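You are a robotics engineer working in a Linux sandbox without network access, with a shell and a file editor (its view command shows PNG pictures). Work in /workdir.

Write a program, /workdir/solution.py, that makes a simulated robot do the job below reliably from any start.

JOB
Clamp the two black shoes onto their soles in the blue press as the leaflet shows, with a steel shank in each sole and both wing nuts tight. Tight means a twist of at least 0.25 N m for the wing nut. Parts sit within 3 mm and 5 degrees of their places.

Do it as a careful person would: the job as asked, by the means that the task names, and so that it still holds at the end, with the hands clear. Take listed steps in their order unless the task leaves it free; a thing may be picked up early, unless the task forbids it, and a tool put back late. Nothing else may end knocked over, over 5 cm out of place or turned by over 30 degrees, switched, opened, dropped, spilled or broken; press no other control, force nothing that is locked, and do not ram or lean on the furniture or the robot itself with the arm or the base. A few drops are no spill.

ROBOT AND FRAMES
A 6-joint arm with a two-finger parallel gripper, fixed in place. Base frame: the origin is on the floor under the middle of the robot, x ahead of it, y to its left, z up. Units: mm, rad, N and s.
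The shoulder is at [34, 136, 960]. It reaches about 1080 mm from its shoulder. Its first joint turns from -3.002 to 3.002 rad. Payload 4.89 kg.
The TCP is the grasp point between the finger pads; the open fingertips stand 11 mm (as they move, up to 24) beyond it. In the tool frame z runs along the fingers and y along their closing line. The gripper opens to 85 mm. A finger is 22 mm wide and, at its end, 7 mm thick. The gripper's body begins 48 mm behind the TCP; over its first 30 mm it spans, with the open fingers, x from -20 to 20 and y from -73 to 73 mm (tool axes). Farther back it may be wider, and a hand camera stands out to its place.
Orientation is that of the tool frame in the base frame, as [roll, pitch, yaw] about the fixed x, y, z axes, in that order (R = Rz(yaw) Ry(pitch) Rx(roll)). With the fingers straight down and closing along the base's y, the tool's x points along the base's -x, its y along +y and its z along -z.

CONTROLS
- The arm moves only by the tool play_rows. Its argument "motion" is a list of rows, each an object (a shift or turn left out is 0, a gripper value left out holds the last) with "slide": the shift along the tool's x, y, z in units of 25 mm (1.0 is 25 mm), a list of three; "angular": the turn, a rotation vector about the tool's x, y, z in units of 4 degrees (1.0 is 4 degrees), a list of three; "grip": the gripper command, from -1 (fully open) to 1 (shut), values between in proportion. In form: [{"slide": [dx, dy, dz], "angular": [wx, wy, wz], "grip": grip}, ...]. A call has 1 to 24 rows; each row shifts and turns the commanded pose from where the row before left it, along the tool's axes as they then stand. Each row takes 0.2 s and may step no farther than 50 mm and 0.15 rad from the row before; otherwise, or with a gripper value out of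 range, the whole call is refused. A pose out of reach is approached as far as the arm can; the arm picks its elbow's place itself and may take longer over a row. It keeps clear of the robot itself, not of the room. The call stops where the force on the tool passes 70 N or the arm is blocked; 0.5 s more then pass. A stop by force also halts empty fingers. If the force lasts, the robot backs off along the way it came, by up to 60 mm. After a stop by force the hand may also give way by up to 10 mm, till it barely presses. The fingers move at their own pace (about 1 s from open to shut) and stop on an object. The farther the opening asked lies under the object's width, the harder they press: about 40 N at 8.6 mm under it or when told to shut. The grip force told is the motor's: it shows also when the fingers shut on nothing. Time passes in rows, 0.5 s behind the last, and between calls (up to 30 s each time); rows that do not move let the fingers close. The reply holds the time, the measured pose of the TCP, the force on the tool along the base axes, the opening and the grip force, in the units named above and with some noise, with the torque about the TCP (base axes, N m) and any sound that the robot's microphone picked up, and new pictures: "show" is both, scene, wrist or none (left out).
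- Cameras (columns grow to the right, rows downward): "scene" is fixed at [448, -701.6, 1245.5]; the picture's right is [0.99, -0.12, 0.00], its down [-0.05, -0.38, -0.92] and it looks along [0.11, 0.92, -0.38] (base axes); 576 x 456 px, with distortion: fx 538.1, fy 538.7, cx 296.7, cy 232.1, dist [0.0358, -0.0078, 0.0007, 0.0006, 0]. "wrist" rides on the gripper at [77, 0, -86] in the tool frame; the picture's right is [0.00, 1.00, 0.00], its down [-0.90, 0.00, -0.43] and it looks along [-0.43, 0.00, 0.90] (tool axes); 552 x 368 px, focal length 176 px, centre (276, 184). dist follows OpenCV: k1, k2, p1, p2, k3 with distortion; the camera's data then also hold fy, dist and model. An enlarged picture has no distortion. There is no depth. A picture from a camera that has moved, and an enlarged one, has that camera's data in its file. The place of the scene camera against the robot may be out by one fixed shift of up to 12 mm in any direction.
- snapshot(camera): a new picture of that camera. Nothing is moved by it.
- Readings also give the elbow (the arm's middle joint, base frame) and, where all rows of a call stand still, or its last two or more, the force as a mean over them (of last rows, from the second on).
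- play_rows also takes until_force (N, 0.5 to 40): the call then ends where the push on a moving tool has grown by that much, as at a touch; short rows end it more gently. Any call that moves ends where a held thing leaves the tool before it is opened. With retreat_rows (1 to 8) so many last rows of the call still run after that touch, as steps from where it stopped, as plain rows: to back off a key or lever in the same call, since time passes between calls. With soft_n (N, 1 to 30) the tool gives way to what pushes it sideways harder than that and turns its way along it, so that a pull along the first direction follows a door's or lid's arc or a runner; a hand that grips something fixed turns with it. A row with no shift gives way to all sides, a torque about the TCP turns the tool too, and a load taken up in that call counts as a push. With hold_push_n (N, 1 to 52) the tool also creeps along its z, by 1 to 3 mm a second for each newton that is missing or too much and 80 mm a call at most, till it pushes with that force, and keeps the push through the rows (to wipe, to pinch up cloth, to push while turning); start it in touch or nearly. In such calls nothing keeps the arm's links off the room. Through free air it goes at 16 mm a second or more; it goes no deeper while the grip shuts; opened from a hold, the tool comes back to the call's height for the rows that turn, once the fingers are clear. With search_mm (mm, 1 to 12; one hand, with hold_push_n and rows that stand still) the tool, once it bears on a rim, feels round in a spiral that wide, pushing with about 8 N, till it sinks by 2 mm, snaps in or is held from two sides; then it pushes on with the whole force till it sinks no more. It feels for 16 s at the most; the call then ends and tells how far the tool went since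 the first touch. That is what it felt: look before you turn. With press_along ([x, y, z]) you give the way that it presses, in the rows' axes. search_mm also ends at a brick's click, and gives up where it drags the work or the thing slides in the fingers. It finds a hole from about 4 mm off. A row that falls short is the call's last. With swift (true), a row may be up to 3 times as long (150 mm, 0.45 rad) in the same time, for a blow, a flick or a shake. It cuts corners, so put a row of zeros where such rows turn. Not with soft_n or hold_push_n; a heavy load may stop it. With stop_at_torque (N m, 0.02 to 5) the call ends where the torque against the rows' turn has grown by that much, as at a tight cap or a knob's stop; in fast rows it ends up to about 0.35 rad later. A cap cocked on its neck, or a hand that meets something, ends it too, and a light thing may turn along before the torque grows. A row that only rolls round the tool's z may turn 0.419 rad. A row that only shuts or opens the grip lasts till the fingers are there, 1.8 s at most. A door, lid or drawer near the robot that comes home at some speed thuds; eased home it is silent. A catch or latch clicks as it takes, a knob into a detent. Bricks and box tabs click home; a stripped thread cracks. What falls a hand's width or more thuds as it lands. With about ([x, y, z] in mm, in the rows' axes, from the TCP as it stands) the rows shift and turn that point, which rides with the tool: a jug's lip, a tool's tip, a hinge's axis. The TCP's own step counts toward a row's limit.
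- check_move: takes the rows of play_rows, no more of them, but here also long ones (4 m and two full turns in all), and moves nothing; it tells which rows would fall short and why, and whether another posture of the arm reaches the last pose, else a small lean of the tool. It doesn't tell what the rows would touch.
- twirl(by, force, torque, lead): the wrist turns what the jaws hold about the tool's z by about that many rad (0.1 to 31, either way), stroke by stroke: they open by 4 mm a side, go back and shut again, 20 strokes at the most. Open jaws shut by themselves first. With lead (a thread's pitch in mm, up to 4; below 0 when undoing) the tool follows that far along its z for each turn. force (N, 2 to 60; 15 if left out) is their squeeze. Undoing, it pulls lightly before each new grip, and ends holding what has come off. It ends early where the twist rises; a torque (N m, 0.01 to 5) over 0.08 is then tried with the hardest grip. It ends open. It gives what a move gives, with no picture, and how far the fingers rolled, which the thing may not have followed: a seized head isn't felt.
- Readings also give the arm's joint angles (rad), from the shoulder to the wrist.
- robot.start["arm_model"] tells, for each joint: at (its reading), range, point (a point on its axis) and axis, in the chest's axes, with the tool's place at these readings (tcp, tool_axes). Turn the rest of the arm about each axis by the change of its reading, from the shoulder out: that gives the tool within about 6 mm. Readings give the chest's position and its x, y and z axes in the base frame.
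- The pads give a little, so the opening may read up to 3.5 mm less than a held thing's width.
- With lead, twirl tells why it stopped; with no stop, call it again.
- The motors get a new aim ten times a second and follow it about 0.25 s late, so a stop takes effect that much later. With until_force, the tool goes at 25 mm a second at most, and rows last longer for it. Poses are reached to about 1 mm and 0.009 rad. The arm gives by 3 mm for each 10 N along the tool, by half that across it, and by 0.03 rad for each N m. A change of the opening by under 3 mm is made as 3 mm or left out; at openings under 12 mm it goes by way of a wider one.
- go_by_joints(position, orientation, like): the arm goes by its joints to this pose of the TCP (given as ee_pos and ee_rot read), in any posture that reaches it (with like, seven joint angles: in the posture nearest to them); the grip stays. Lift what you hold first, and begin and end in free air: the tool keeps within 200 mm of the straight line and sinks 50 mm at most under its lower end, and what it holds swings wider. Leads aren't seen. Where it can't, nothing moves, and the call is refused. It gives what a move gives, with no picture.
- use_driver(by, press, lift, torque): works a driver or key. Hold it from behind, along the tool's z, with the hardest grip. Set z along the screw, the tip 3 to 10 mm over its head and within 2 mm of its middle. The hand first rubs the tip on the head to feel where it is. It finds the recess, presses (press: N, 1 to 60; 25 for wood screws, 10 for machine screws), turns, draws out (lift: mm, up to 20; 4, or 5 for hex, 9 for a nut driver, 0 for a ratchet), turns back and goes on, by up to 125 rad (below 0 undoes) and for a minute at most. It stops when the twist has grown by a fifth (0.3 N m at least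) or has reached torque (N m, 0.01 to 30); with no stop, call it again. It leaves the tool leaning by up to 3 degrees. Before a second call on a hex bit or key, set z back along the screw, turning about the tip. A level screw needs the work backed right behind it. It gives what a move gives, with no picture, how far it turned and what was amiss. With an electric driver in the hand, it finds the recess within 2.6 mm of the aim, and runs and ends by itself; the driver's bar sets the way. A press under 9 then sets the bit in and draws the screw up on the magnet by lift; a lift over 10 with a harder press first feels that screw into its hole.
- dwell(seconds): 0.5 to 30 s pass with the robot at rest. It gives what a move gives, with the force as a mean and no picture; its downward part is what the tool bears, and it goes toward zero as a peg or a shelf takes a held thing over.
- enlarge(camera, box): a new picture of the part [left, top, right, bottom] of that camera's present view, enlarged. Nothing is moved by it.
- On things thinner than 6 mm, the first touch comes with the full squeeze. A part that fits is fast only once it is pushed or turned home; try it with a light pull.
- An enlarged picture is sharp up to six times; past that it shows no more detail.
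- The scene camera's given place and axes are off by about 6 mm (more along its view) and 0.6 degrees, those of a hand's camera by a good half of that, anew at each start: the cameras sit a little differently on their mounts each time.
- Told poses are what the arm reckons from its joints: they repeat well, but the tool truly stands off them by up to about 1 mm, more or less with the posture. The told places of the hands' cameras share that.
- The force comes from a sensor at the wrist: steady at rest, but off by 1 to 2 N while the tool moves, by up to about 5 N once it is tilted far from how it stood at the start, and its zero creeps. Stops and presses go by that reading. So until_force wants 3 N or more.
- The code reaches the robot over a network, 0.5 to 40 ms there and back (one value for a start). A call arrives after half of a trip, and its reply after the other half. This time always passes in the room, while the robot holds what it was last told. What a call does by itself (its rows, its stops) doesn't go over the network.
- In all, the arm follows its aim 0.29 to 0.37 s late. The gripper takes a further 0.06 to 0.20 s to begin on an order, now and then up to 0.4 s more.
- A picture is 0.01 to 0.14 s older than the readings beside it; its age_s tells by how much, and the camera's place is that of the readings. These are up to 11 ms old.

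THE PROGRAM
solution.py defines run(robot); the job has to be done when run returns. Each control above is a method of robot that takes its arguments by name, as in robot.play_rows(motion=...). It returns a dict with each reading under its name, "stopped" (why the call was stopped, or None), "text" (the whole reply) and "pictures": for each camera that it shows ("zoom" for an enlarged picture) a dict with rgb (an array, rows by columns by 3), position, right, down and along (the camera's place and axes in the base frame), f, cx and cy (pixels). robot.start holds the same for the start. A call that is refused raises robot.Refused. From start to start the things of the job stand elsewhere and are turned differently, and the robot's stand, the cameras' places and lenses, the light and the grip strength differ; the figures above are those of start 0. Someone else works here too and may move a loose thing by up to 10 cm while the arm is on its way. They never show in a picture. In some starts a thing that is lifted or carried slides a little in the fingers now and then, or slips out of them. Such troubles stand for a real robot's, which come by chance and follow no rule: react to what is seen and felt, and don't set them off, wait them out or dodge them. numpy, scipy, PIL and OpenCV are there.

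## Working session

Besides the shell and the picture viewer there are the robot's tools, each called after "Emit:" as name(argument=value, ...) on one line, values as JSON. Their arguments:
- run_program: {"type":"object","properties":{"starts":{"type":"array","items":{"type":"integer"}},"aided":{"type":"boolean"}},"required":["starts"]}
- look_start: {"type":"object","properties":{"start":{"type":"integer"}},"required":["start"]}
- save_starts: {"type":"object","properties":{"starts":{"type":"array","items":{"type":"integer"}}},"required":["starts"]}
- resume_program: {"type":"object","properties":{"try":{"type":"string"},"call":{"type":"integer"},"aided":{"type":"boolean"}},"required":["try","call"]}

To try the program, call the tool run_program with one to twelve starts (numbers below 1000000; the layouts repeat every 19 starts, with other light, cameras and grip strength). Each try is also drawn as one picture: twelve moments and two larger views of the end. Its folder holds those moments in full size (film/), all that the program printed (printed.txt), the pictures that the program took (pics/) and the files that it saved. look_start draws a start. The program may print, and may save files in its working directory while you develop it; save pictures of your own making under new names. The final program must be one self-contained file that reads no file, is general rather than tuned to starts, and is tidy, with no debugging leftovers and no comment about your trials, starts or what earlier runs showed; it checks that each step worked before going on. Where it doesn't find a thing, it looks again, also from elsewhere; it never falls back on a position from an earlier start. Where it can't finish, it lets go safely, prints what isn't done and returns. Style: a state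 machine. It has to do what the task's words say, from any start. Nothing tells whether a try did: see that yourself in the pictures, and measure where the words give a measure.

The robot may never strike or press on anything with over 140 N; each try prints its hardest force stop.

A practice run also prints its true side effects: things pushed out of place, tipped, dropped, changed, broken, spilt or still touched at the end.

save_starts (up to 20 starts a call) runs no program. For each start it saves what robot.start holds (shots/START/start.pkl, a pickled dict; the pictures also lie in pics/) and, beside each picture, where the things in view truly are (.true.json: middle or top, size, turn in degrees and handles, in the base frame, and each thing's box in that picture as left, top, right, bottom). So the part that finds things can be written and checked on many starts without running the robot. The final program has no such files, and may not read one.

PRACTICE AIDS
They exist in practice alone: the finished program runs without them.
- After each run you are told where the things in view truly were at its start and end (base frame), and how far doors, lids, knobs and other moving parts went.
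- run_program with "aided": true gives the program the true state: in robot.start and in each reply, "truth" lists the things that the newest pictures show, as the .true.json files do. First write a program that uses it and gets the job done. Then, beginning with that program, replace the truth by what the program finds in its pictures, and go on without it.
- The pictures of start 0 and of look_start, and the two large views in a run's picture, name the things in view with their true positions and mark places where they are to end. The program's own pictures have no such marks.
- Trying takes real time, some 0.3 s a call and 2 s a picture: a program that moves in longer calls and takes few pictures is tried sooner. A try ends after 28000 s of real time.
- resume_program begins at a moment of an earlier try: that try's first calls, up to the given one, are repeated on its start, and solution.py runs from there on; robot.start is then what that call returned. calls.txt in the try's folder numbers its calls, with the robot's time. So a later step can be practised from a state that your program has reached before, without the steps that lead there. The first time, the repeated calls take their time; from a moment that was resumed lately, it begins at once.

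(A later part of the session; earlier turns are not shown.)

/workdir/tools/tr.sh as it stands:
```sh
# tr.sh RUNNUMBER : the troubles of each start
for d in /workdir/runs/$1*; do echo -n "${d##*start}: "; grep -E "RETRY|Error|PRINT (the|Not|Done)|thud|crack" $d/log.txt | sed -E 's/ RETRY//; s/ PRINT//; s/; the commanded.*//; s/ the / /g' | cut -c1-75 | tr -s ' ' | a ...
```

Emit:
run_program(starts=[95,97,98,99,100,101,102,103,104,105,108], aided=true)

```text
start 95: the program ran to its end; ended at 802 s after 482 calls; force stops 0; side effects: none; picture: runs/026_start95/film.png
truly, at the start (base frame, mm): left gum cup sole middle [341.0, 546.0, 746.0], turned 45.0 degrees; left black shoe without sole middle [306.0, 667.0, 777.0], turned 48.0 degrees; press saddle middle [204.0, 731.0, 752.0], turned -147.0 degrees; steel shank middle [130.0, 524.0, 759.0], turned -45.0 degrees; press washer middle [190.0, 465.0, 759.0], turned -45.0 degrees; right gum cup sole middle [709.0, 179.0, 746.0], turned 44.0 degrees; right black shoe without sole middle [786.0, 102.0, 777.0], turned 45.0 degrees; press saddle middle [786.0, -93.0, 756.0], turned 53.0 degrees; steel shank middle [585.0, 68.0, 759.0], turned -48.0 degrees; press washer middle [641.0, 5.0, 759.0], turned -48.0 degrees; press beam middle [335.0, 430.0, 749.0], turned 46.0 degrees; wing nut middle [66.0, 598.0, 751.0], turned -28.0 degrees; wing nut middle [699.0, 187.0, 757.0], turned 10.0 degrees; leaflet middle [638.0, 479.0, 873.0], turned -45.0 degrees
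truly, at the end (base frame, mm): left gum cup sole middle [443.0, 353.0, 768.0], turned 44.0 degrees; left black shoe without sole middle [443.0, 353.0, 806.0], turned 45.0 degrees; press saddle middle [203.0, 731.0, 752.0], turned -147.0 degrees; press washer middle [190.0, 465.0, 759.0], turned -45.0 degrees; right gum cup sole middle [512.0, 284.0, 768.0], turned 45.0 degrees; right black shoe without sole middle [511.0, 284.0, 806.0], turned 45.0 degrees; press saddle middle [786.0, -93.0, 756.0], turned 53.0 degrees; press washer middle [641.0, 5.0, 759.0], turned -48.0 degrees; press beam middle [335.0, 430.0, 749.0], turned 46.0 degrees; wing nut middle [66.0, 598.0, 751.0], turned -28.0 degrees; wing nut middle [647.0, 233.0, 751.0], turned 45.0 degrees; left saddle rest middle [184.0, 658.0, 766.0], turned 45.0 degrees; left hardware board middle [177.0, 478.0, 752.0], turned -45.0 degrees; leaflet middle [638.0, 479.0, 873.0], turned -45.0 degrees
truly, parts that move: heel end flap of the upper turns from 110 (shut) to 0 (open) degrees: -0 at the start, -0 to -0 on the way, -0 at the end; far heel flap of the upper turns from 110 (shut) to 0 (open) degrees: -0 at the start, -0 to -0 on the way, -0 at the end
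9 Not done: the left saddle is not in place

start 97: the program ran to its end; ended at 1523 s after 872 calls; force stops 0; side effects: none; picture: runs/026_start97/film.png
truly, at the start (base frame, mm): left gum cup sole middle [270.0, 617.0, 746.0], turned 45.0 degrees; left black shoe without sole middle [200.0, 694.0, 777.0], turned 48.0 degrees; press saddle middle [76.0, 722.0, 752.0], turned -130.0 degrees; steel shank middle [58.0, 584.0, 759.0], turned -47.0 degrees; press washer middle [116.0, 522.0, 759.0], turned -47.0 degrees; right gum cup sole middle [634.0, 253.0, 746.0], turned 45.0 degrees; right black shoe without sole middle [702.0, 175.0, 777.0], turned 46.0 degrees; press saddle middle [709.0, -23.0, 752.0], turned 38.0 degrees; steel shank middle [484.0, 152.0, 759.0], turned -46.0 degrees; press washer middle [543.0, 91.0, 759.0], turned -46.0 degrees; press beam middle [278.0, 509.0, 749.0], turned 45.0 degrees; wing nut middle [251.0, 599.0, 757.0], turned 165.0 degrees; wing nut middle [633.0, 6.0, 751.0], turned -125.0 degrees; leaflet middle [567.0, 550.0, 873.0], turned -45.0 degrees; left hardware board middle [103.0, 535.0, 752.0], turned -47.0 degrees
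truly, at the end (base frame, mm): left gum cup sole middle [372.0, 424.0, 768.0], turned 44.0 degrees; left black shoe without sole middle [372.0, 424.0, 806.0], turned 44.0 degrees; press saddle middle [371.0, 425.0, 828.0], turned 45.0 degrees; press washer middle [311.0, 456.0, 878.0], turned -67.0 degrees; right gum cup sole middle [442.0, 355.0, 768.0], turned 45.0 degrees; right black shoe without sole middle [441.0, 355.0, 806.0], turned 45.0 degrees; press saddle middle [442.0, 354.0, 828.0], turned 45.0 degrees; press washer middle [475.0, 293.0, 878.0], turned -13.0 degrees; press beam middle [394.0, 374.0, 868.0], turned -45.0 degrees; wing nut middle [311.0, 457.0, 891.0], turned 133.0 degrees; wing nut middle [475.0, 293.0, 891.0], turned -53.0 degrees; leaflet middle [567.0, 550.0, 873.0], turned -45.0 degrees; right hardware board middle [530.0, 104.0, 752.0], turned -46.0 degrees; right saddle rest middle [734.0, 83.0, 766.0], turned 48.0 degrees
truly, parts that move: heel end flap of the upper turns from 110 (shut) to 0 (open) degrees: -0 at the start, -0 to -0 on the way, -0 at the end; far heel flap of the upper turns from 110 (shut) to 0 (open) degrees: -0 at the start, -0 to -0 on the way, -0 at the end; near heel flap of the upper turns from 110 (shut) to 0 (open) degrees: -0 at the start, -0 to -0 on the way, -0 at the end
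8 Done.

start 98: the program ran to its end; ended at 670 s after 418 calls; force stops 0; side effects: none; picture: runs/026_start98/film.png
truly, at the start (base frame, mm): left gum cup sole middle [278.0, 560.0, 746.0], turned 45.0 degrees; left black shoe without sole middle [207.0, 642.0, 777.0], turned 44.0 degrees; press saddle middle [54.0, 684.0, 752.0], turned -150.0 degrees; steel shank middle [60.0, 524.0, 759.0], turned -45.0 degrees; press washer middle [119.0, 465.0, 759.0], turned -45.0 degrees; right gum cup sole middle [634.0, 182.0, 746.0], turned 45.0 degrees; right black shoe without sole middle [709.0, 107.0, 777.0], turned 45.0 degrees; press saddle middle [788.0, 14.0, 759.0], turned -30.0 degrees; steel shank middle [502.0, 76.0, 759.0], turned -47.0 degrees; press washer middle [559.0, 15.0, 759.0], turned -47.0 degrees; press beam middle [278.0, 439.0, 749.0], turned 45.0 degrees; wing nut middle [275.0, 549.0, 757.0], turned -170.0 degrees; wing nut middle [715.0, -96.0, 751.0], turned 92.0 degrees; left hardware board middle [106.0, 478.0, 752.0], turned -45.0 degrees; left saddle rest middle [113.0, 658.0, 766.0], turned 45.0 degrees; leaflet middle [567.0, 479.0, 873.0], turned -45.0 degrees
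truly, at the end (base frame, mm): left gum cup sole middle [372.0, 352.0, 768.0], turned 45.0 degrees; left black shoe without sole middle [372.0, 353.0, 806.0], turned 45.0 degrees; press saddle middle [734.0, 14.0, 777.0], turned 47.0 degrees; press washer middle [119.0, 465.0, 759.0], turned -45.0 degrees; right gum cup sole middle [443.0, 284.0, 768.0], turned 46.0 degrees; right black shoe without sole middle [442.0, 283.0, 806.0], turned 46.0 degrees; press saddle middle [783.0, 10.0, 759.0], turned -26.0 degrees; press washer middle [559.0, 15.0, 759.0], turned -47.0 degrees; press beam middle [278.0, 439.0, 749.0], turned 45.0 degrees; wing nut middle [576.0, 233.0, 751.0], turned -135.0 degrees; wing nut middle [715.0, -96.0, 751.0], turned 92.0 degrees; right saddle rest middle [739.0, 17.0, 766.0], turned 47.0 degrees; heel end flap of the upper middle [774.0, -130.0, 804.0], turned to -0.0 degrees (shut 110.0, open 0.0); far heel flap of the upper middle [828.0, -138.0, 806.0], turned to -0.0 degrees (shut 110.0, open 0.0); right hardware board middle [547.0, 28.0, 752.0], turned -47.0 degrees; drilled beech last middle [937.0, -139.0, 795.0], turned -45.0 degrees
truly, parts that move: heel end flap of the upper turns from 110 (shut) to 0 (open) degrees: -0 at the start, -0 to -0 on the way, -0 at the end; far heel flap of the upper turns from 110 (shut) to 0 (open) degrees: -0 at the start, -0 to -0 on the way, -0 at the end
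13 Not done: the left saddle is not in place

start 99: the program ran to its end; ended at 1523 s after 856 calls; force stops 0; side effects: none; picture: runs/026_start99/film.png
truly, at the start (base frame, mm): left gum cup sole middle [270.0, 546.0, 746.0], turned 45.0 degrees; left black shoe without sole middle [192.0, 618.0, 777.0], turned 43.0 degrees; press saddle middle [36.0, 701.0, 752.0], turned 41.0 degrees; steel shank middle [60.0, 524.0, 759.0], turned -45.0 degrees; press washer middle [119.0, 465.0, 759.0], turned -45.0 degrees; right gum cup sole middle [634.0, 182.0, 746.0], turned 45.0 degrees; right black shoe without sole middle [712.0, 112.0, 777.0], turned 41.0 degrees; press saddle middle [822.0, 61.0, 752.0], turned 53.0 degrees; steel shank middle [534.0, 45.0, 759.0], turned -45.0 degrees; press washer middle [593.0, -15.0, 759.0], turned -45.0 degrees; press beam middle [278.0, 439.0, 749.0], turned 45.0 degrees; wing nut middle [57.0, 453.0, 751.0], turned 159.0 degrees; wing nut middle [453.0, 86.0, 751.0], turned -11.0 degrees; leaflet middle [567.0, 479.0, 873.0], turned -45.0 degrees
truly, at the end (base frame, mm): left gum cup sole middle [372.0, 353.0, 768.0], turned 45.0 degrees; left black shoe without sole middle [371.0, 352.0, 806.0], turned 45.0 degrees; press saddle middle [369.0, 353.0, 828.0], turned 45.0 degrees; press washer middle [311.0, 387.0, 878.0], turned -76.0 degrees; right gum cup sole middle [442.0, 284.0, 768.0], turned 45.0 degrees; right black shoe without sole middle [441.0, 284.0, 806.0], turned 45.0 degrees; press saddle middle [441.0, 283.0, 828.0], turned 45.0 degrees; press washer middle [475.0, 222.0, 878.0], turned -8.0 degrees; press beam middle [393.0, 304.0, 868.0], turned -45.0 degrees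; wing nut middle [311.0, 386.0, 891.0], turned 129.0 degrees; wing nut middle [475.0, 222.0, 891.0], turned 126.0 degrees; leaflet middle [567.0, 479.0, 873.0], turned -45.0 degrees; right hardware board middle [581.0, -2.0, 752.0], turned -45.0 degrees; right saddle rest middle [746.0, 25.0, 766.0], turned 45.0 degrees
truly, parts that move: heel end flap of the upper turns from 110 (shut) to 0 (open) degrees: -0 at the start, -0 to -0 on the way, -0 at the end; far heel flap of the upper turns from 110 (shut) to 0 (open) degrees: -0 at the start, -0 to -0 on the way, -0 at the end; near heel flap of the upper turns from 110 (shut) to 0 (open) degrees: -0 at the start, -0 to -0 on the way, -0 at the end
10 Done.

start 100: the program ran to its end; ended at 1187 s after 770 calls; force stops 0; side effects: none; picture: runs/026_start100/film.png
truly, at the start (base frame, mm): left gum cup sole middle [341.0, 758.0, 746.0], turned 45.0 degrees; left black shoe without sole middle [266.0, 833.0, 777.0], turned 45.0 degrees; press saddle middle [231.0, 950.0, 758.0], turned 5.0 degrees; steel shank middle [130.0, 736.0, 759.0], turned -45.0 degrees; press washer middle [190.0, 677.0, 759.0], turned -45.0 degrees; right gum cup sole middle [705.0, 394.0, 746.0], turned 45.0 degrees; right black shoe without sole middle [796.0, 331.0, 777.0], turned 46.0 degrees; press saddle middle [855.0, 223.0, 752.0], turned 34.0 degrees; steel shank middle [594.0, 243.0, 759.0], turned -44.0 degrees; press washer middle [654.0, 184.0, 759.0], turned -44.0 degrees; press beam middle [345.0, 642.0, 749.0], turned 46.0 degrees; wing nut middle [97.0, 885.0, 751.0], turned -152.0 degrees; wing nut middle [651.0, 454.0, 751.0], turned 98.0 degrees; right hardware board middle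 [641.0, 197.0, 752.0], turned -44.0 degrees
truly, at the end (base frame, mm): left gum cup sole middle [444.0, 566.0, 768.0], turned 45.0 degrees; left black shoe without sole middle [443.0, 565.0, 806.0], turned 45.0 degrees; press saddle middle [442.0, 565.0, 828.0], turned 45.0 degrees; press washer middle [381.0, 599.0, 879.0], turned -68.0 degrees; right gum cup sole middle [513.0, 496.0, 768.0], turned 45.0 degrees; right black shoe without sole middle [512.0, 495.0, 806.0], turned 46.0 degrees; press saddle middle [512.0, 493.0, 828.0], turned 45.0 degrees; press washer middle [546.0, 434.0, 879.0], turned -51.0 degrees; press beam middle [464.0, 516.0, 868.0], turned -45.0 degrees; wing nut middle [97.0, 885.0, 751.0], turned -152.0 degrees; wing nut middle [381.0, 599.0, 897.0], turned 134.0 degrees; left saddle rest middle [183.0, 870.0, 766.0], turned 45.0 degrees; left hardware board middle [177.0, 690.0, 752.0], turned -45.0 degrees
truly, parts that move: heel end flap of the upper turns from 110 (shut) to 0 (open) degrees: -0 at the start, -0 to -0 on the way, -0 at the end; far heel flap of the upper turns from 110 (shut) to 0 (open) degrees: -0 at the start, -0 to -0 on the way, -0 at the end; near heel flap of the upper turns from 110 (shut) to 0 (open) degrees: -0 at the start, -0 to -0 on the way, -0 at the end
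8 Not done: the left wing nut is not in place

start 101: the program ran to its end; ended at 819 s after 461 calls; force stops 0; side effects: none; picture: runs/026_start101/film.png
truly, at the start (base frame, mm): left gum cup sole middle [199.0, 617.0, 746.0], turned 45.0 degrees; left black shoe without sole middle [129.0, 691.0, 777.0], turned 48.0 degrees; press saddle middle [10.0, 761.0, 757.0], turned -137.0 degrees; steel shank middle [-11.0, 595.0, 759.0], turned -45.0 degrees; press washer middle [48.0, 536.0, 759.0], turned -45.0 degrees; right gum cup sole middle [563.0, 253.0, 746.0], turned 45.0 degrees; right black shoe without sole middle [644.0, 188.0, 777.0], turned 44.0 degrees; press saddle middle [738.0, 121.0, 752.0], turned 77.0 degrees; steel shank middle [424.0, 134.0, 759.0], turned -45.0 degrees; press washer middle [483.0, 74.0, 759.0], turned -45.0 degrees; press beam middle [203.0, 505.0, 749.0], turned 46.0 degrees; wing nut middle [59.0, 454.0, 751.0], turned 129.0 degrees; wing nut middle [605.0, -23.0, 751.0], turned -20.0 degrees; heel end flap of the upper middle [703.0, -59.0, 804.0], turned to -0.0 degrees (shut 110.0, open 0.0); near heel flap of the upper middle [712.0, -113.0, 806.0], turned to -0.0 degrees (shut 110.0, open 0.0); far heel flap of the upper middle [757.0, -68.0, 806.0], turned to -0.0 degrees (shut 110.0, open 0.0)
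truly, at the end (base frame, mm): left gum cup sole middle [301.0, 424.0, 768.0], turned 44.0 degrees; left black shoe without sole middle [301.0, 424.0, 806.0], turned 44.0 degrees; press saddle middle [10.0, 763.0, 756.0], turned -138.0 degrees; press washer middle [48.0, 536.0, 759.0], turned -45.0 degrees; right gum cup sole middle [371.0, 354.0, 768.0], turned 46.0 degrees; right black shoe without sole middle [371.0, 354.0, 806.0], turned 46.0 degrees; press saddle middle [738.0, 121.0, 752.0], turned 77.0 degrees; press washer middle [483.0, 74.0, 759.0], turned -45.0 degrees; press beam middle [203.0, 505.0, 749.0], turned 46.0 degrees; wing nut middle [59.0, 454.0, 751.0], turned 129.0 degrees; wing nut middle [605.0, -23.0, 751.0], turned -20.0 degrees; left saddle rest middle [43.0, 745.0, 766.0], turned 39.0 degrees; left hardware board middle [36.0, 548.0, 752.0], turned -45.0 degrees
truly, parts that move: heel end flap of the upper turns from 110 (shut) to 0 (open) degrees: -0 at the start, -0 to -0 on the way, -0 at the end; near heel flap of the upper turns from 110 (shut) to 0 (open) degrees: -0 at the start, -0 to -0 on the way, -0 at the end; far heel flap of the upper turns from 110 (shut) to 0 (open) degrees: -0 at the start, -0 to -0 on the way, -0 at the end
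10 Not done: the left saddle is not in place

start 102: the program ran to its end; ended at 752 s after 458 calls; force stops 0; side effects: none; picture: runs/026_start102/film.png
truly, at the start (base frame, mm): left gum cup sole middle [412.0, 687.0, 746.0], turned 45.0 degrees; left black shoe without sole middle [337.0, 762.0, 777.0], turned 45.0 degrees; press saddle middle [294.0, 863.0, 757.0], turned -141.0 degrees; steel shank middle [170.0, 699.0, 759.0], turned -44.0 degrees; press washer middle [231.0, 640.0, 759.0], turned -44.0 degrees; right gum cup sole middle [785.0, 326.0, 746.0], turned 45.0 degrees; right black shoe without sole middle [868.0, 256.0, 777.0], turned 45.0 degrees; press saddle middle [967.0, 216.0, 752.0], turned 44.0 degrees; steel shank middle [693.0, 172.0, 759.0], turned -48.0 degrees; press washer middle [750.0, 110.0, 759.0], turned -48.0 degrees; press beam middle [420.0, 580.0, 749.0], turned 45.0 degrees; wing nut middle [208.0, 874.0, 751.0], turned 107.0 degrees; wing nut middle [733.0, 382.0, 751.0], turned 132.0 degrees
truly, at the end (base frame, mm): left gum cup sole middle [514.0, 495.0, 768.0], turned 45.0 degrees; left black shoe without sole middle [514.0, 495.0, 806.0], turned 44.0 degrees; press saddle middle [295.0, 864.0, 757.0], turned -141.0 degrees; press washer middle [231.0, 640.0, 759.0], turned -44.0 degrees; right gum cup sole middle [583.0, 425.0, 768.0], turned 45.0 degrees; right black shoe without sole middle [583.0, 425.0, 806.0], turned 45.0 degrees; press saddle middle [967.0, 216.0, 752.0], turned 44.0 degrees; press washer middle [750.0, 110.0, 759.0], turned -48.0 degrees; press beam middle [420.0, 580.0, 749.0], turned 45.0 degrees; wing nut middle [208.0, 874.0, 751.0], turned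 107.0 degrees; wing nut middle [733.0, 382.0, 751.0], turned 132.0 degrees; left saddle rest middle [263.0, 800.0, 766.0], turned 53.0 degrees; left hardware board middle [218.0, 653.0, 752.0], turned -44.0 degrees; leaflet middle [709.0, 620.0, 873.0], turned -45.0 degrees
truly, parts that move: far heel flap of the upper turns from 110 (shut) to 0 (open) degrees: -0 at the start, -0 to -0 on the way, -0 at the end; heel end flap of the upper turns from 110 (shut) to 0 (open) degrees: -0 at the start, -0 to -0 on the way, -0 at the end
10 Not done: the left saddle is not in place

start 103: the program ran to its end; ended at 1224 s after 792 calls; force stops 0; side effects: none; picture: runs/026_start103/film.png
truly, at the start (base frame, mm): left gum cup sole middle [374.0, 593.0, 746.0], turned 45.0 degrees; left black shoe without sole middle [292.0, 653.0, 777.0], turned 45.0 degrees; press saddle middle [311.0, 827.0, 752.0], turned 24.0 degrees; steel shank middle [156.0, 560.0, 759.0], turned -48.0 degrees; press washer middle [212.0, 497.0, 759.0], turned -48.0 degrees; right gum cup sole middle [740.0, 217.0, 746.0], turned 45.0 degrees; right black shoe without sole middle [822.0, 143.0, 777.0], turned 44.0 degrees; press saddle middle [969.0, 82.0, 752.0], turned -134.0 degrees; steel shank middle [625.0, 100.0, 759.0], turned -45.0 degrees; press washer middle [685.0, 41.0, 759.0], turned -45.0 degrees; press beam middle [378.0, 475.0, 749.0], turned 46.0 degrees; wing nut middle [361.0, 568.0, 757.0], turned 3.0 degrees; wing nut middle [601.0, 205.0, 751.0], turned -17.0 degrees; left hardware board middle [200.0, 511.0, 752.0], turned -48.0 degrees; left saddle rest middle [219.0, 693.0, 766.0], turned 45.0 degrees
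truly, at the end (base frame, mm): left gum cup sole middle [478.0, 389.0, 768.0], turned 44.0 degrees; left black shoe without sole middle [478.0, 389.0, 806.0], turned 45.0 degrees; press saddle middle [476.0, 388.0, 828.0], turned 45.0 degrees; press washer middle [417.0, 422.0, 879.0], turned -49.0 degrees; right gum cup sole middle [548.0, 319.0, 768.0], turned 46.0 degrees; right black shoe without sole middle [547.0, 319.0, 806.0], turned 45.0 degrees; press saddle middle [548.0, 317.0, 828.0], turned 45.0 degrees; press washer middle [581.0, 257.0, 879.0], turned -7.0 degrees; press beam middle [499.0, 339.0, 868.0], turned -45.0 degrees; wing nut middle [724.0, 271.0, 748.0], turned 84.0 degrees; wing nut middle [696.0, 197.0, 751.0], turned -136.0 degrees; left saddle rest middle [219.0, 693.0, 766.0], turned 45.0 degrees; left hardware board middle [200.0, 511.0, 752.0], turned -48.0 degrees
truly, parts that move: far heel flap of the upper turns from 110 (shut) to 0 (open) degrees: -0 at the start, -0 to -0 on the way, -0 at the end; near heel flap of the upper turns from 110 (shut) to 0 (open) degrees: -0 at the start, -0 to -0 on the way, -0 at the end; heel end flap of the upper turns from 110 (shut) to 0 (open) degrees: -0 at the start, -0 to -0 on the way, -0 at the end
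10 Not done: the left wing nut is not in place

start 104: the program ran to its end; ended at 1551 s after 857 calls; force stops 0; side effects: none; picture: runs/026_start104/film.png
truly, at the start (base frame, mm): left gum cup sole middle [643.0, 350.0, 746.0], turned 2.0 degrees; left black shoe without sole middle [627.0, 451.0, 777.0], turned 0.0 degrees; press saddle middle [677.0, 564.0, 757.0], turned -16.0 degrees; steel shank middle [459.0, 495.0, 759.0], turned -92.0 degrees; press washer middle [456.0, 411.0, 759.0], turned -92.0 degrees; right gum cup sole middle [627.0, -170.0, 746.0], turned 0.0 degrees; right black shoe without sole middle [627.0, -276.0, 777.0], turned 0.0 degrees; press saddle middle [568.0, -417.0, 759.0], turned -111.0 degrees; steel shank middle [454.0, -174.0, 759.0], turned -92.0 degrees; press washer middle [451.0, -258.0, 759.0], turned -92.0 degrees; press beam middle [555.0, 265.0, 749.0], turned 0.0 degrees; wing nut middle [421.0, 55.0, 751.0], turned -90.0 degrees; wing nut middle [700.0, -166.0, 757.0], turned 70.0 degrees; right hardware board middle [452.0, -240.0, 752.0], turned -92.0 degrees; right saddle rest middle [595.0, -360.0, 766.0], turned 0.0 degrees; heel end flap of the upper middle [505.0, -489.0, 804.0], turned to -0.0 degrees (shut 110.0, open 0.0)
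truly, at the end (base frame, mm): left gum cup sole middle [563.0, 137.0, 768.0], turned -1.0 degrees; left black shoe without sole middle [562.0, 137.0, 806.0], turned 0.0 degrees; press saddle middle [561.0, 138.0, 828.0], turned 0.0 degrees; press washer middle [543.0, 204.0, 878.0], turned -119.0 degrees; right gum cup sole middle [563.0, 38.0, 768.0], turned 0.0 degrees; right black shoe without sole middle [562.0, 39.0, 806.0], turned 1.0 degrees; press saddle middle [561.0, 38.0, 828.0], turned 0.0 degrees; press washer middle [543.0, -28.0, 878.0], turned -55.0 degrees; press beam middle [542.0, 87.0, 868.0], turned 90.0 degrees; wing nut middle [543.0, -28.0, 891.0], turned -95.0 degrees; wing nut middle [543.0, 204.0, 891.0], turned -95.0 degrees; leaflet middle [790.0, 88.0, 873.0], turned -90.0 degrees; right hardware board middle [452.0, -240.0, 752.0], turned -92.0 degrees; right saddle rest middle [595.0, -360.0, 766.0], turned 0.0 degrees
truly, parts that move: heel end flap of the upper turns from 110 (shut) to 0 (open) degrees: -0 at the start, -0 to -0 on the way, -0 at the end; far heel flap of the upper turns from 110 (shut) to 0 (open) degrees: -0 at the start, -0 to -0 on the way, -0 at the end
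5 Done.

start 105: the program ran to its end; ended at 1490 s after 909 calls; force stops 0; side effects: none; picture: runs/026_start105/film.png
truly, at the start (base frame, mm): left gum cup sole middle [341.0, 687.0, 746.0], turned 45.0 degrees; left black shoe without sole middle [264.0, 764.0, 777.0], turned 48.0 degrees; press saddle middle [160.0, 846.0, 752.0], turned -143.0 degrees; steel shank middle [130.0, 666.0, 759.0], turned -45.0 degrees; press washer middle [190.0, 606.0, 759.0], turned -45.0 degrees; right gum cup sole middle [705.0, 323.0, 746.0], turned 45.0 degrees; right black shoe without sole middle [793.0, 262.0, 777.0], turned 45.0 degrees; press saddle middle [873.0, 182.0, 756.0], turned -31.0 degrees; steel shank middle [583.0, 192.0, 759.0], turned -47.0 degrees; press washer middle [640.0, 130.0, 759.0], turned -47.0 degrees; press beam middle [349.0, 580.0, 749.0], turned 45.0 degrees; wing nut middle [309.0, 664.0, 757.0], turned -18.0 degrees; wing nut middle [538.0, 267.0, 751.0], turned -43.0 degrees; right hardware board middle [628.0, 143.0, 752.0], turned -47.0 degrees
truly, at the end (base frame, mm): left gum cup sole middle [443.0, 494.0, 768.0], turned 44.0 degrees; left black shoe without sole middle [443.0, 493.0, 806.0], turned 44.0 degrees; press saddle middle [441.0, 493.0, 828.0], turned 45.0 degrees; press washer middle [382.0, 527.0, 879.0], turned -67.0 degrees; right gum cup sole middle [512.0, 424.0, 768.0], turned 45.0 degrees; right black shoe without sole middle [512.0, 424.0, 806.0], turned 45.0 degrees; press saddle middle [512.0, 422.0, 828.0], turned 45.0 degrees; press washer middle [546.0, 364.0, 879.0], turned -15.0 degrees; press beam middle [464.0, 445.0, 868.0], turned -45.0 degrees; wing nut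 middle [381.0, 528.0, 891.0], turned -36.0 degrees; wing nut middle [546.0, 364.0, 897.0], turned 134.0 degrees; left saddle rest middle [195.0, 811.0, 766.0], turned 48.0 degrees; left hardware board middle [177.0, 619.0, 752.0], turned -45.0 degrees
truly, parts that move: far heel flap of the upper turns from 110 (shut) to 0 (open) degrees: -0 at the start, -0 to -0 on the way, -0 at the end; near heel flap of the upper turns from 110 (shut) to 0 (open) degrees: -0 at the start, -0 to -0 on the way, -0 at the end; heel end flap of the upper turns from 110 (shut) to 0 (open) degrees: -0 at the start, -0 to -0 on the way, -0 at the end
9 Not done: the right wing nut is not in place

start 108: the program ran to its end; ended at 1384 s after 775 calls; force stops 0; side effects: none; picture: runs/026_start108/film.png
truly, at the start (base frame, mm): left gum cup sole middle [376.0, 652.0, 746.0], turned 45.0 degrees; left black shoe without sole middle [352.0, 777.0, 777.0], turned 41.0 degrees; press saddle middle [188.0, 792.0, 756.0], turned -134.0 degrees; steel shank middle [145.0, 620.0, 759.0], turned -43.0 degrees; press washer middle [206.0, 562.0, 759.0], turned -43.0 degrees; right gum cup sole middle [748.0, 288.0, 746.0], turned 44.0 degrees; right black shoe without sole middle [868.0, 261.0, 777.0], turned 44.0 degrees; press saddle middle [876.0, 115.0, 777.0], turned 57.0 degrees; steel shank middle [601.0, 178.0, 759.0], turned -48.0 degrees; press washer middle [657.0, 116.0, 759.0], turned -48.0 degrees; press beam middle [384.0, 545.0, 749.0], turned 45.0 degrees; wing nut middle [354.0, 651.0, 757.0], turned 18.0 degrees; wing nut middle [622.0, 257.0, 751.0], turned -21.0 degrees; left hardware board middle [193.0, 574.0, 752.0], turned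 -43.0 degrees
truly, at the end (base frame, mm): left gum cup sole middle [479.0, 460.0, 768.0], turned 45.0 degrees; left black shoe without sole middle [480.0, 460.0, 806.0], turned 45.0 degrees; press saddle middle [479.0, 460.0, 828.0], turned 45.0 degrees; press washer middle [418.0, 493.0, 878.0], turned -69.0 degrees; right gum cup sole middle [547.0, 390.0, 768.0], turned 45.0 degrees; right black shoe without sole middle [547.0, 389.0, 806.0], turned 45.0 degrees; press saddle middle [546.0, 389.0, 828.0], turned 45.0 degrees; press washer middle [582.0, 329.0, 878.0], turned -11.0 degrees; press beam middle [500.0, 410.0, 868.0], turned -45.0 degrees; wing nut middle [417.0, 492.0, 891.0], turned 131.0 degrees; wing nut middle [581.0, 328.0, 891.0], turned 127.0 degrees; leaflet middle [673.0, 585.0, 873.0], turned -45.0 degrees; right hardware board middle [645.0, 129.0, 752.0], turned -48.0 degrees
truly, parts that move: far heel flap of the upper turns from 110 (shut) to 0 (open) degrees: -0 at the start, -0 to -0 on the way, -0 at the end; heel end flap of the upper turns from 110 (shut) to 0 (open) degrees: -0 at the start, -0 to -0 on the way, -0 at the end
5 Done.
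```

```bash
cd /workdir && bash tools/tr.sh 026 2>&1 | cut -c1-220 | head -150
```

```text
100:  50 sole is not where it should be;185 fingers missed shank;264 shoe has swung round in fingers;277 shoe is not where it should be;675 wing nut does not take thread;696 arm stopped: stopped in row 4: held thing left
101: 210 shoe is not where it should be;265 no clear way;+++++++461 Not done: left saddle is not in place;
102: 175 shoe is not where it should be;262 no clear way;+++++++458 Not done: left saddle is not in place;
103: 253 arm stopped: stopped in row 4: held thing left tool;266 shoe is not where it should be;364 play 34.2 -224.1 185.4 -0.0 0.1 -0.5 w 0.0 ff 30.8 F [ 0.4 -0.3 0.;364 arm stopped: stopped in row 12: held thing left t
104: 115 something is in way to sole;811 right wing nut bears 0.61 N m;837 left wing nut bears 0.51 N m;855 right wing nut bears 0.54 N m;857 Done.;
105: 322 shoe has swung round in fingers;335 shoe is not where it should be;357 arm stopped: stopped in row 9: held thing left tool;358 shoe has slipped out of fingers;478 saddle is not where it should be;814 wing nut do
108: 319 saddle is not where it should be;729 right wing nut bears 0.65 N m;755 left wing nut bears 0.61 N m;773 right wing nut bears 0.63 N m;775 Done.;
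95: 286 no clear way;+++++++482 Not done: left saddle is not in place;
97: 299 no clear way;+386 saddle lies otherwise than expected;+826 right wing nut bears 0.58 N m;850 left wing nut bears 0.51 N m;870 right wing nut bears 0.61 N m;872 Done.;
98: 296 no clear way;++391 arm stopped: stopped in row 2: arm was blocked;395 no clear way;+++++++418 Not done: left saddle is not in place;
99: 188 arm stopped: stopped in row 5: held thing left tool;189 shoe has slipped out of fingers;272 something is in way to saddle;+++808 right wing nut bears 0.60 N m;836 left wing nut bears 0.61 N m;854 right wing nut b
```

```bash
cd /workdir && wc -l src/*.py && cat src/h_worker.py
```

```text
  106 src/a_base.py
  168 src/b_arm.py
  152 src/c_shapes.py
  189 src/d_parts.py
  300 src/e_vision.py
  100 src/f_bench.py
  219 src/g_plan.py
  345 src/h_worker.py
  228 src/i_job.py
 1807 total


# ---------------------------------------------------------------- handling

CLEAR_OF_WINGS = 58
# The twist in N m that is aimed at, and the least that is taken for tight.
TIGHT_TORQUE, LEAST_TORQUE = 0.5, 0.35


class Worker:
    """Looks at things, takes them, sets them down and turns the wing nuts."""

    def __init__(self, robot):
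        self.robot, self.arm = robot, Arm(robot)
        self.planner = Planner(self.arm)
        self.things = self.planner.things
        self.lens = robot.start["pictures"]["wrist"]
        self.mount = inv(self.arm.pose) @ told_pose(self.lens)
        self.white = (0.0, 0.0)
        self.held = self.in_hand = self.grasp = self.taken_at = None

    # ---- looking

    def picture(self, box):
        self.arm.rest()
        return self.robot.enlarge(camera="wrist", box=[int(edge) for edge in box])["pictures"]["zoom"]

    def look(self, box):
        picture = self.picture(box)
        fingers = fingers_shape(round(max(0, self.arm.opening - 3 * bool(self.held))))
        return View(picture, self.arm.pose @ self.mount, self.white, [(fingers, self.arm.pose)])

    def look_at(self, shape, pose, margin=15.0):
        """A view that frames the shape at that pose."""
        size = np.array(self.lens["rgb"].shape[1::-1])
        points = apply(inv(self.arm.pose @ self.mount) @ pose, shape.points)
        scale = self.lens["f"] / np.maximum(points[:, 2:], 20)
        low = np.clip(((points[:, :2] - margin) * scale).min(axis=0) + size / 2, 0, size)
        high = np.clip(((points[:, :2] + margin) * scale).max(axis=0) + size / 2, 0, size)
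        extent = size * max(0.25, *((high - low) / size))
        corner = np.clip((low + high - extent) / 2, 0, size - extent)
        return self.look([*corner, *(corner + extent)])

    def find_bench(self):
        """Finds the press, makes it the origin, and calibrates the hand's camera on it."""
        arm = self.arm
        arm.move_frame(shift(z=BENCH_HEIGHT))
        views = [View(picture, inv(arm.frame) @ told_pose(picture)) for picture in self.robot.start["pictures"].values()]
        press, score = best_fit(find_press(view, (-300, -700), (1100, 1100)) for view in views)
        arm.move_frame(flat(*press[:2, 3], 0, yaw_of(press)))
        arm.move(shift(z=max(0, 320 - arm.aim[2, 3])) @ arm.aim, opening=FULL_OPENING)
        pictures, tools = [], []
        for pose in (hand(-10, 0, 300), hand(-10, 0, 300, -90), hand(-10, 0, 300, 90), hand(0, 0, 200)):
            arm.move(hand(-10, 0, 300), pose)
            pictures.append(self.picture([110, 30, 442, 251]))
            tools.append(arm.pose)
        press, score = find_press(View(pictures[0], tools[0] @ self.mount), (-200, -200), (200, 200))
        self.mount, press, score = calibrate(pictures, tools, self.mount, press)
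        view = View(pictures[0], inv(press) @ tools[0] @ self.mount)
        footprints = np.linspace([[-90, y, PAD_TOP] for y in (SOLE_Y, -SOLE_Y)], [[30, y, PAD_TOP] for y in (SOLE_Y, -SOLE_Y)], 20)
        self.white = np.median(tint_of(sample(view.levels, view.project(footprints))), axis=(0, 1))
        arm.move_frame(press)

    def search(self, things, stations, follow_up):
        """Looks for the things from these tool poses. Doubtful finds may be noted for a closer look."""
        views = []
        for station in stations:
            self.travel(self.planner.within_reach(station), FULL_OPENING)
            views.append(self.look([96, 0, 456, 240]))
        for thing in things:
            pose, score = thing.kind.search(views, self.planner.obstacles(thing))
            thing.pose = pose if score > SEEN else None
            thing.last_spot = pose[:2, 3] if follow_up and SEEN_AGAIN < score <= SEEN else None

    def measure(self, thing, views, rough=False):
        others, pose = self.planner.obstacles(thing), thing.pose
        if rough:
            pose, _ = thing.kind.polish(pose, views, others)
        pose, score = thing.kind.settle(pose, views, others)
        if score < SEEN_AGAIN:
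            thing.lose(thing.pose)
            raise Retry(f"the {thing.name} is not where it should be")
        thing.pose = pose

    def has_slid(self, just_taken=False):
        """Measures how the held thing sits in the fingers, and tells whether that has changed."""
        self.check_hold()
        thing = self.held
        view = self.look_at(thing.shape, self.arm.pose @ self.in_hand)
        self.check_hold()
        tool, others = self.arm.pose, self.planner.obstacles(thing)
        shape = thing.shape.narrowed(self.arm.opening / SOLE_WAIST) if thing.name == "sole" else thing.shape
        if thing.kind in STEEL:
            shape = copy.copy(shape).painted(shape.skin)
        before, pads = tool @ self.in_hand, tool @ shift(z=fingertip(self.arm.opening) - 6)

        def swung(pitches):
            return best_fit(align(shape, pads @ turn(EY, pitch) @ inv(pads) @ before, [view],
                                  np.r_[3, 0.7, 3, np.radians([0.3, 5, 1])], 5, others, pads) for pitch in pitches)

        same, same_score = align(shape, before, [view], np.r_[0, 0.7, 0, np.radians([0, 0, 1])], 1.5, others, pads)
        slid, slid_score = swung((0, 5, -5))
        if slid_score < SEEN:
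            slid, slid_score = swung(range(-60, 61, 5))
        marks = view.edges_of(shape, same, others)[0][:, 0]
        rays = [apply(pose, marks) - view.eye for pose in (same, slid)]
        seen_shift = np.linalg.norm(np.cross(unit(rays[0]), rays[1]), axis=1).max(initial=0)
        changed = seen_shift > 0.7 and slid_score > same_score + 0.08 + 0.004 * seen_shift
        if changed or just_taken:
            self.in_hand = inv(tool) @ (slid if changed else same)
        self.debug = (same_score, slid_score, seen_shift, inv(pads) @ slid @ inv(same) @ pads)
        return changed

    def check_hold(self):
        if self.held and self.arm.opening < 2.5:
            thing, self.held = self.held, None
            thing.lose(self.arm.pose @ self.in_hand)
            raise Retry(f"the {thing.name} has slipped out of the fingers")

    # ---- moving

    def travel(self, goal, opening=None):
        """Goes to the goal by a clear way. The fingers narrow before it and widen after it."""
        arm = self.arm
        if opening is not None and opening < arm.opening - 3:
            arm.grip(opening)
        cargo = [(fingers_shape(round(arm.opening)), np.eye(4))]
        if self.held:
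            cargo.append((self.held.shape, self.in_hand))
        self.move(*self.planner.way(goal, cargo, self.planner.obstacles(self.held)), step=25 if self.held else 45)
        if opening is not None and opening > arm.opening + 3:
            arm.grip(opening)

    def move(self, *poses, **options):
        stopped = self.arm.move(*poses, **options)
        if stopped:
            raise Retry(f"the arm stopped: {stopped}")

    def hover(self, goal, points):
        """Comes down to the goal until the points, in the tool frame, truly stand over their places."""
        for allowed in np.linspace(0.2, 0.5, 8) * (1 + np.ptp(points, axis=0).max() / 400):
            self.move(nudged(goal, np.r_[1, 1, 4, [0.012] * 3]), goal, goal)
            if np.linalg.norm((apply(self.arm.pose, points) - apply(goal, points))[:, :2], axis=1).max() < allowed:
                break

    def look_aside(self, thing):
        """A view of the thing from its side, which shows its height and how it leans."""
        across = 130 * unit(np.cross(thing.pose[:3, 0], EZ) if thing.shape.ball[1] > 30 else EY)
        x, y, z = min((thing.pose[:3, 3] + across, thing.pose[:3, 3] - across), key=lambda spot: np.hypot(spot[0] + 99, spot[1]))
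        station = hand(*np.clip([x + 40, y], [-100, -470], [100, 460]), max(z + 80, 130 if abs(y) > 230 else 185))
        self.travel(self.planner.within_reach(station), FULL_OPENING)
        return self.look_at(thing.shape, thing.pose, 25)

    def tell_ends(self, saddle):
        """Finds which end of an upright saddle has the leg, which does not show from above."""
        views, others = [self.look_aside(saddle)], self.planner.obstacles(saddle)
        saddle.pose, _ = best_fit(SADDLE.polish(saddle.pose @ turn(EZ, yaw), views, others) for yaw in (0, 180))
        self.measure(saddle, views)

    def take(self, thing, grasp):
        arm, planned = self.arm, thing.pose
        if thing.kind is SADDLE and tilt_of(planned) < 45:
            self.tell_ends(thing)
        above = planned @ grasp.pose @ shift(z=-STAND_OFF)
        cramped = clearance([(fingers_shape(FULL_OPENING), above)], self.planner.obstacles(), 6) < 6
        self.travel(above, grasp.opening if cramped else FULL_OPENING)
        views = [self.look_at(thing.shape, planned)]
        self.measure(thing, views, rough=True)
        if thing.kind.offset(planned, thing.pose) > 5:
            raise Retry(f"the {thing.name} lies otherwise than expected")
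        arm.grip(grasp.opening)
        self.move(thing.pose @ grasp.pose @ shift(z=-25), step=5, until_force=10)
        views.append(self.look_at(thing.shape, thing.pose))
        self.measure(thing, views)
        goal = thing.pose @ grasp.pose
        arm.move(goal @ shift(z=-22), goal @ shift(z=grasp.dig), step=3, until_force=6)
        if (inv(goal) @ arm.pose)[2, 3] < -2.5:
            thing.lose(thing.pose)
            raise Retry(f"something is in the way to the {thing.name}")
        views.append(self.look_at(thing.shape, thing.pose))
        self.measure(thing, views)
        arm.grip(0)
        if not 0.75 * grasp.width - 1 < arm.opening < grasp.width + 5:
            arm.grip(grasp.opening)
            raise Retry(f"the fingers missed the {thing.name}")
        self.held, self.grasp, self.taken_at = thing, grasp, arm.pose
        self.in_hand = inv(arm.pose) @ thing.pose
        self.in_hand = shift(y=-(self.in_hand @ grasp.pose @ shift(z=fingertip(grasp.width)))[1, 3]) @ self.in_hand
        self.move(shift(z=30) @ arm.aim, step=8)
        self.has_slid(just_taken=True)

    def set_down(self, target, goal):
        """Carries the held thing to the goal and lowers it home."""
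        arm = self.arm
        marks = self.held.shape.bounds if target.marks is None else target.marks

        def tool_at(height):
            tool = shift(z=height) @ goal @ inv(self.in_hand)
            if apart(tool, goal @ self.grasp.pose)[1] > 15:
                raise Retry(f"the {self.held.name} has swung round in the fingers")
            return tool

        def height():
            return np.mean(apply(arm.pose @ self.in_hand, marks) - apply(goal, marks), axis=0)[2] - target.drop

        self.travel(tool_at(target.entry + 30))
        self.has_slid()
        for _ in range(5):
            self.move(tool_at(target.entry + 25), tool_at(target.entry + 7), step=5, until_force=10)
            self.hover(tool_at(target.entry + 3), apply(self.in_hand, marks))
            if self.has_slid():
                continue
            arm.move(shift(z=(target.drop or -3) - target.entry - 3) @ arm.aim, step=2, until_force=7)
            if height() > 2.5 and target.tight:
                arm.play([{}] * 4, arm.aim, hold_push_n=8, search_mm=4, press_along=(-arm.aim[2, :3]).tolist())
            self.check_hold()
            if height() < (2.5 if target.tight else 7):
                return
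            self.move(shift(z=target.entry + 5 - height()) @ arm.aim, step=5)
        raise Retry(f"the {self.held.name} does not go home")

    def nudge(self, shank, home):
        """Wipes a shank's raised end off the edge of the recess with the shut fingers."""
        arm, end = self.arm, np.copysign(shank.shape.bounds[1, 0] + 11, shank.pose[2, 0])
        height = PAD_TOP + SOLE_FLOOR + fingertip(0)
        start = hand(*apply(shank.pose, [1.1 * end, 0, 0])[:2], height)
        self.travel(shift(z=20) @ start, 0)
        arm.move(shift(z=-2) @ start, step=2, until_force=4)
        arm.move(shift(*apply(home, [0.98 * end, 0, 0])[:2] - start[:2, 3]) @ arm.aim, step=1, until_force=8)
        self.move(shift(z=STAND_OFF) @ arm.aim, step=20)

    def free_hand(self):
        """Puts back or lets go what the hand holds, and draws the hand clear."""
        arm = self.arm
        arm.rest()
        self.check_hold()
        if self.held:
            self.put_back()
            return
        if arm.reading["finger_force"] > 5 and arm.opening > 2.5:
            arm.grip(arm.opening + 10)
        if clearance([(fingers_shape(round(arm.opening)), arm.aim)], self.planner.obstacles(), 20) < 20 or arm.aim[2, 3] < 70:
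            arm.move(arm.aim @ shift(z=-50), step=8)

    def put_back(self):
        """Lowers the held thing where it was taken or, failing that, where the hand is, and lets it go."""
        arm = self.arm
        hangs = max(0, -apply(self.taken_at @ self.in_hand, self.held.shape.points)[:, 2].min())
        try:
            self.travel(shift(z=30 + hangs) @ self.taken_at)
            arm.move(self.taken_at, step=4, until_force=10)
        except Retry:
            arm.move(shift(z=25 - arm.aim[2, 3]) @ arm.aim, step=4, until_force=7)
        self.check_hold()
        self.let_go()

    def let_go(self, opening=None):
        arm, thing = self.arm, self.held
        thing.pose = arm.pose @ self.in_hand
        opening = opening or self.grasp.opening
        for width in np.arange(opening, arm.opening + 3, -11)[::-1]:
            arm.grip(width)
        self.held = None
        self.move(arm.aim @ shift(z=-25), step=8)
        self.move(arm.aim @ shift(z=25 - STAND_OFF), step=20)

    # ---- wing nuts

    def twist(self, seat, degrees, step, **options):
        """Turns the hand clockwise down the stud's thread. Returns why it stopped early, or None."""
        arm = self.arm
        angles = np.linspace(0, degrees, int(np.ceil(degrees / step)) + 1)[1:25]
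        poses = [seat @ flat(0, 0, -THREAD_PITCH * angle / 360, -angle) @ inv(seat) @ arm.aim for angle in angles]
        return arm.play(rows_through(arm.aim, poses), poses[-1], **options)

    def stroke(self, nut, seat, **options):
        """Turns the gripped nut on as far as the wrist goes. Returns whether it met resistance."""
        before = heading_of(self.arm.pose)
        stopped = self.twist(seat, before + 90, 8, **options)
        turned = (before - heading_of(self.arm.pose) + 45) % 360 - 45
        nut.pose = flat(*seat[:2, 3], nut.pose[2, 3] - THREAD_PITCH * turned / 360, yaw_of(nut.pose) - turned)
        return bool(stopped) and "torque" in stopped

    def start_thread(self, nut, seat):
        """Turns the held nut on the stud's tip, under a light push, until it holds against a pull."""
        arm = self.arm
        nut.pose, self.held = arm.pose @ self.in_hand, None
        for _ in range(4):
            self.stroke(nut, seat, hold_push_n=5, stop_at_torque=0.3)
            down = arm.aim
            holds = arm.move(shift(z=4) @ down, step=1, until_force=5)
            arm.move(down, step=1, until_force=3)
            if holds:
                return
            self.grip_nut(nut, seat)
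        raise Retry("the wing nut does not take the thread")

    def grip_nut(self, nut, seat):
        """Takes a nut on its stud by the hub, with the wrist wound back as far as the wings allow."""
        arm, height = self.arm, max(nut.pose[2, 3], seat[2, 3]) + 2.5 + fingertip(HUB_WIDTH)
        tool = hand(*seat[:2, 3], height, 20 + wrap(yaw_of(nut.pose) - HUB_FLAT - 20, 180))
        if apart(arm.aim, tool)[0] > 10:
            self.travel(shift(z=40) @ tool, CLEAR_OF_WINGS)
            self.move(tool, step=5, until_force=8)
        else:
            arm.grip(CLEAR_OF_WINGS)
            middle = (heading_of(arm.aim) + heading_of(tool)) / 2
            self.move(hand(*tool[:3, 3], middle), tool)
        arm.rest()
        zero = arm.torque[2]
        arm.grip(0)
        if not 16 < arm.opening < 28:
            raise Retry("the fingers missed the wing nut")
        return zero

    def run_down(self, nut, seat):
        """Turns the nut down its stud until it bears."""
        for _ in range(20):
            self.grip_nut(nut, seat)
            if self.stroke(nut, seat, stop_at_torque=0.2):
                break
        self.leave_nut(nut)
        if nut.pose[2, 3] > seat[2, 3] + 3:
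            raise Retry("the wing nut stands too high")

    def tighten(self, nut, seat):
        """Turns the nut on in small steps. Returns the steady twist that it bore."""
        arm, borne = self.arm, 0.0
        zero = self.grip_nut(nut, seat)
        for _ in range(50):
            self.twist(seat, 3, 3)
            arm.rest()
            borne = arm.torque[2] - zero
            if borne > TIGHT_TORQUE:
                break
        self.leave_nut(nut)
        return borne

    def leave_nut(self, nut):
        """Lets go of a nut on its stud and sees how it stands."""
        self.arm.grip(CLEAR_OF_WINGS)
        self.move(shift(z=40) @ self.arm.aim, step=15)
        views, others = [self.look_at(nut.shape, nut.pose)], self.planner.obstacles(nut)
        nut.pose, _ = best_fit(NUT.fit(nut.pose @ turn(EZ, yaw), views, others, 3) for yaw in range(0, 180, 12))
        self.measure(nut, views, rough=True)
```

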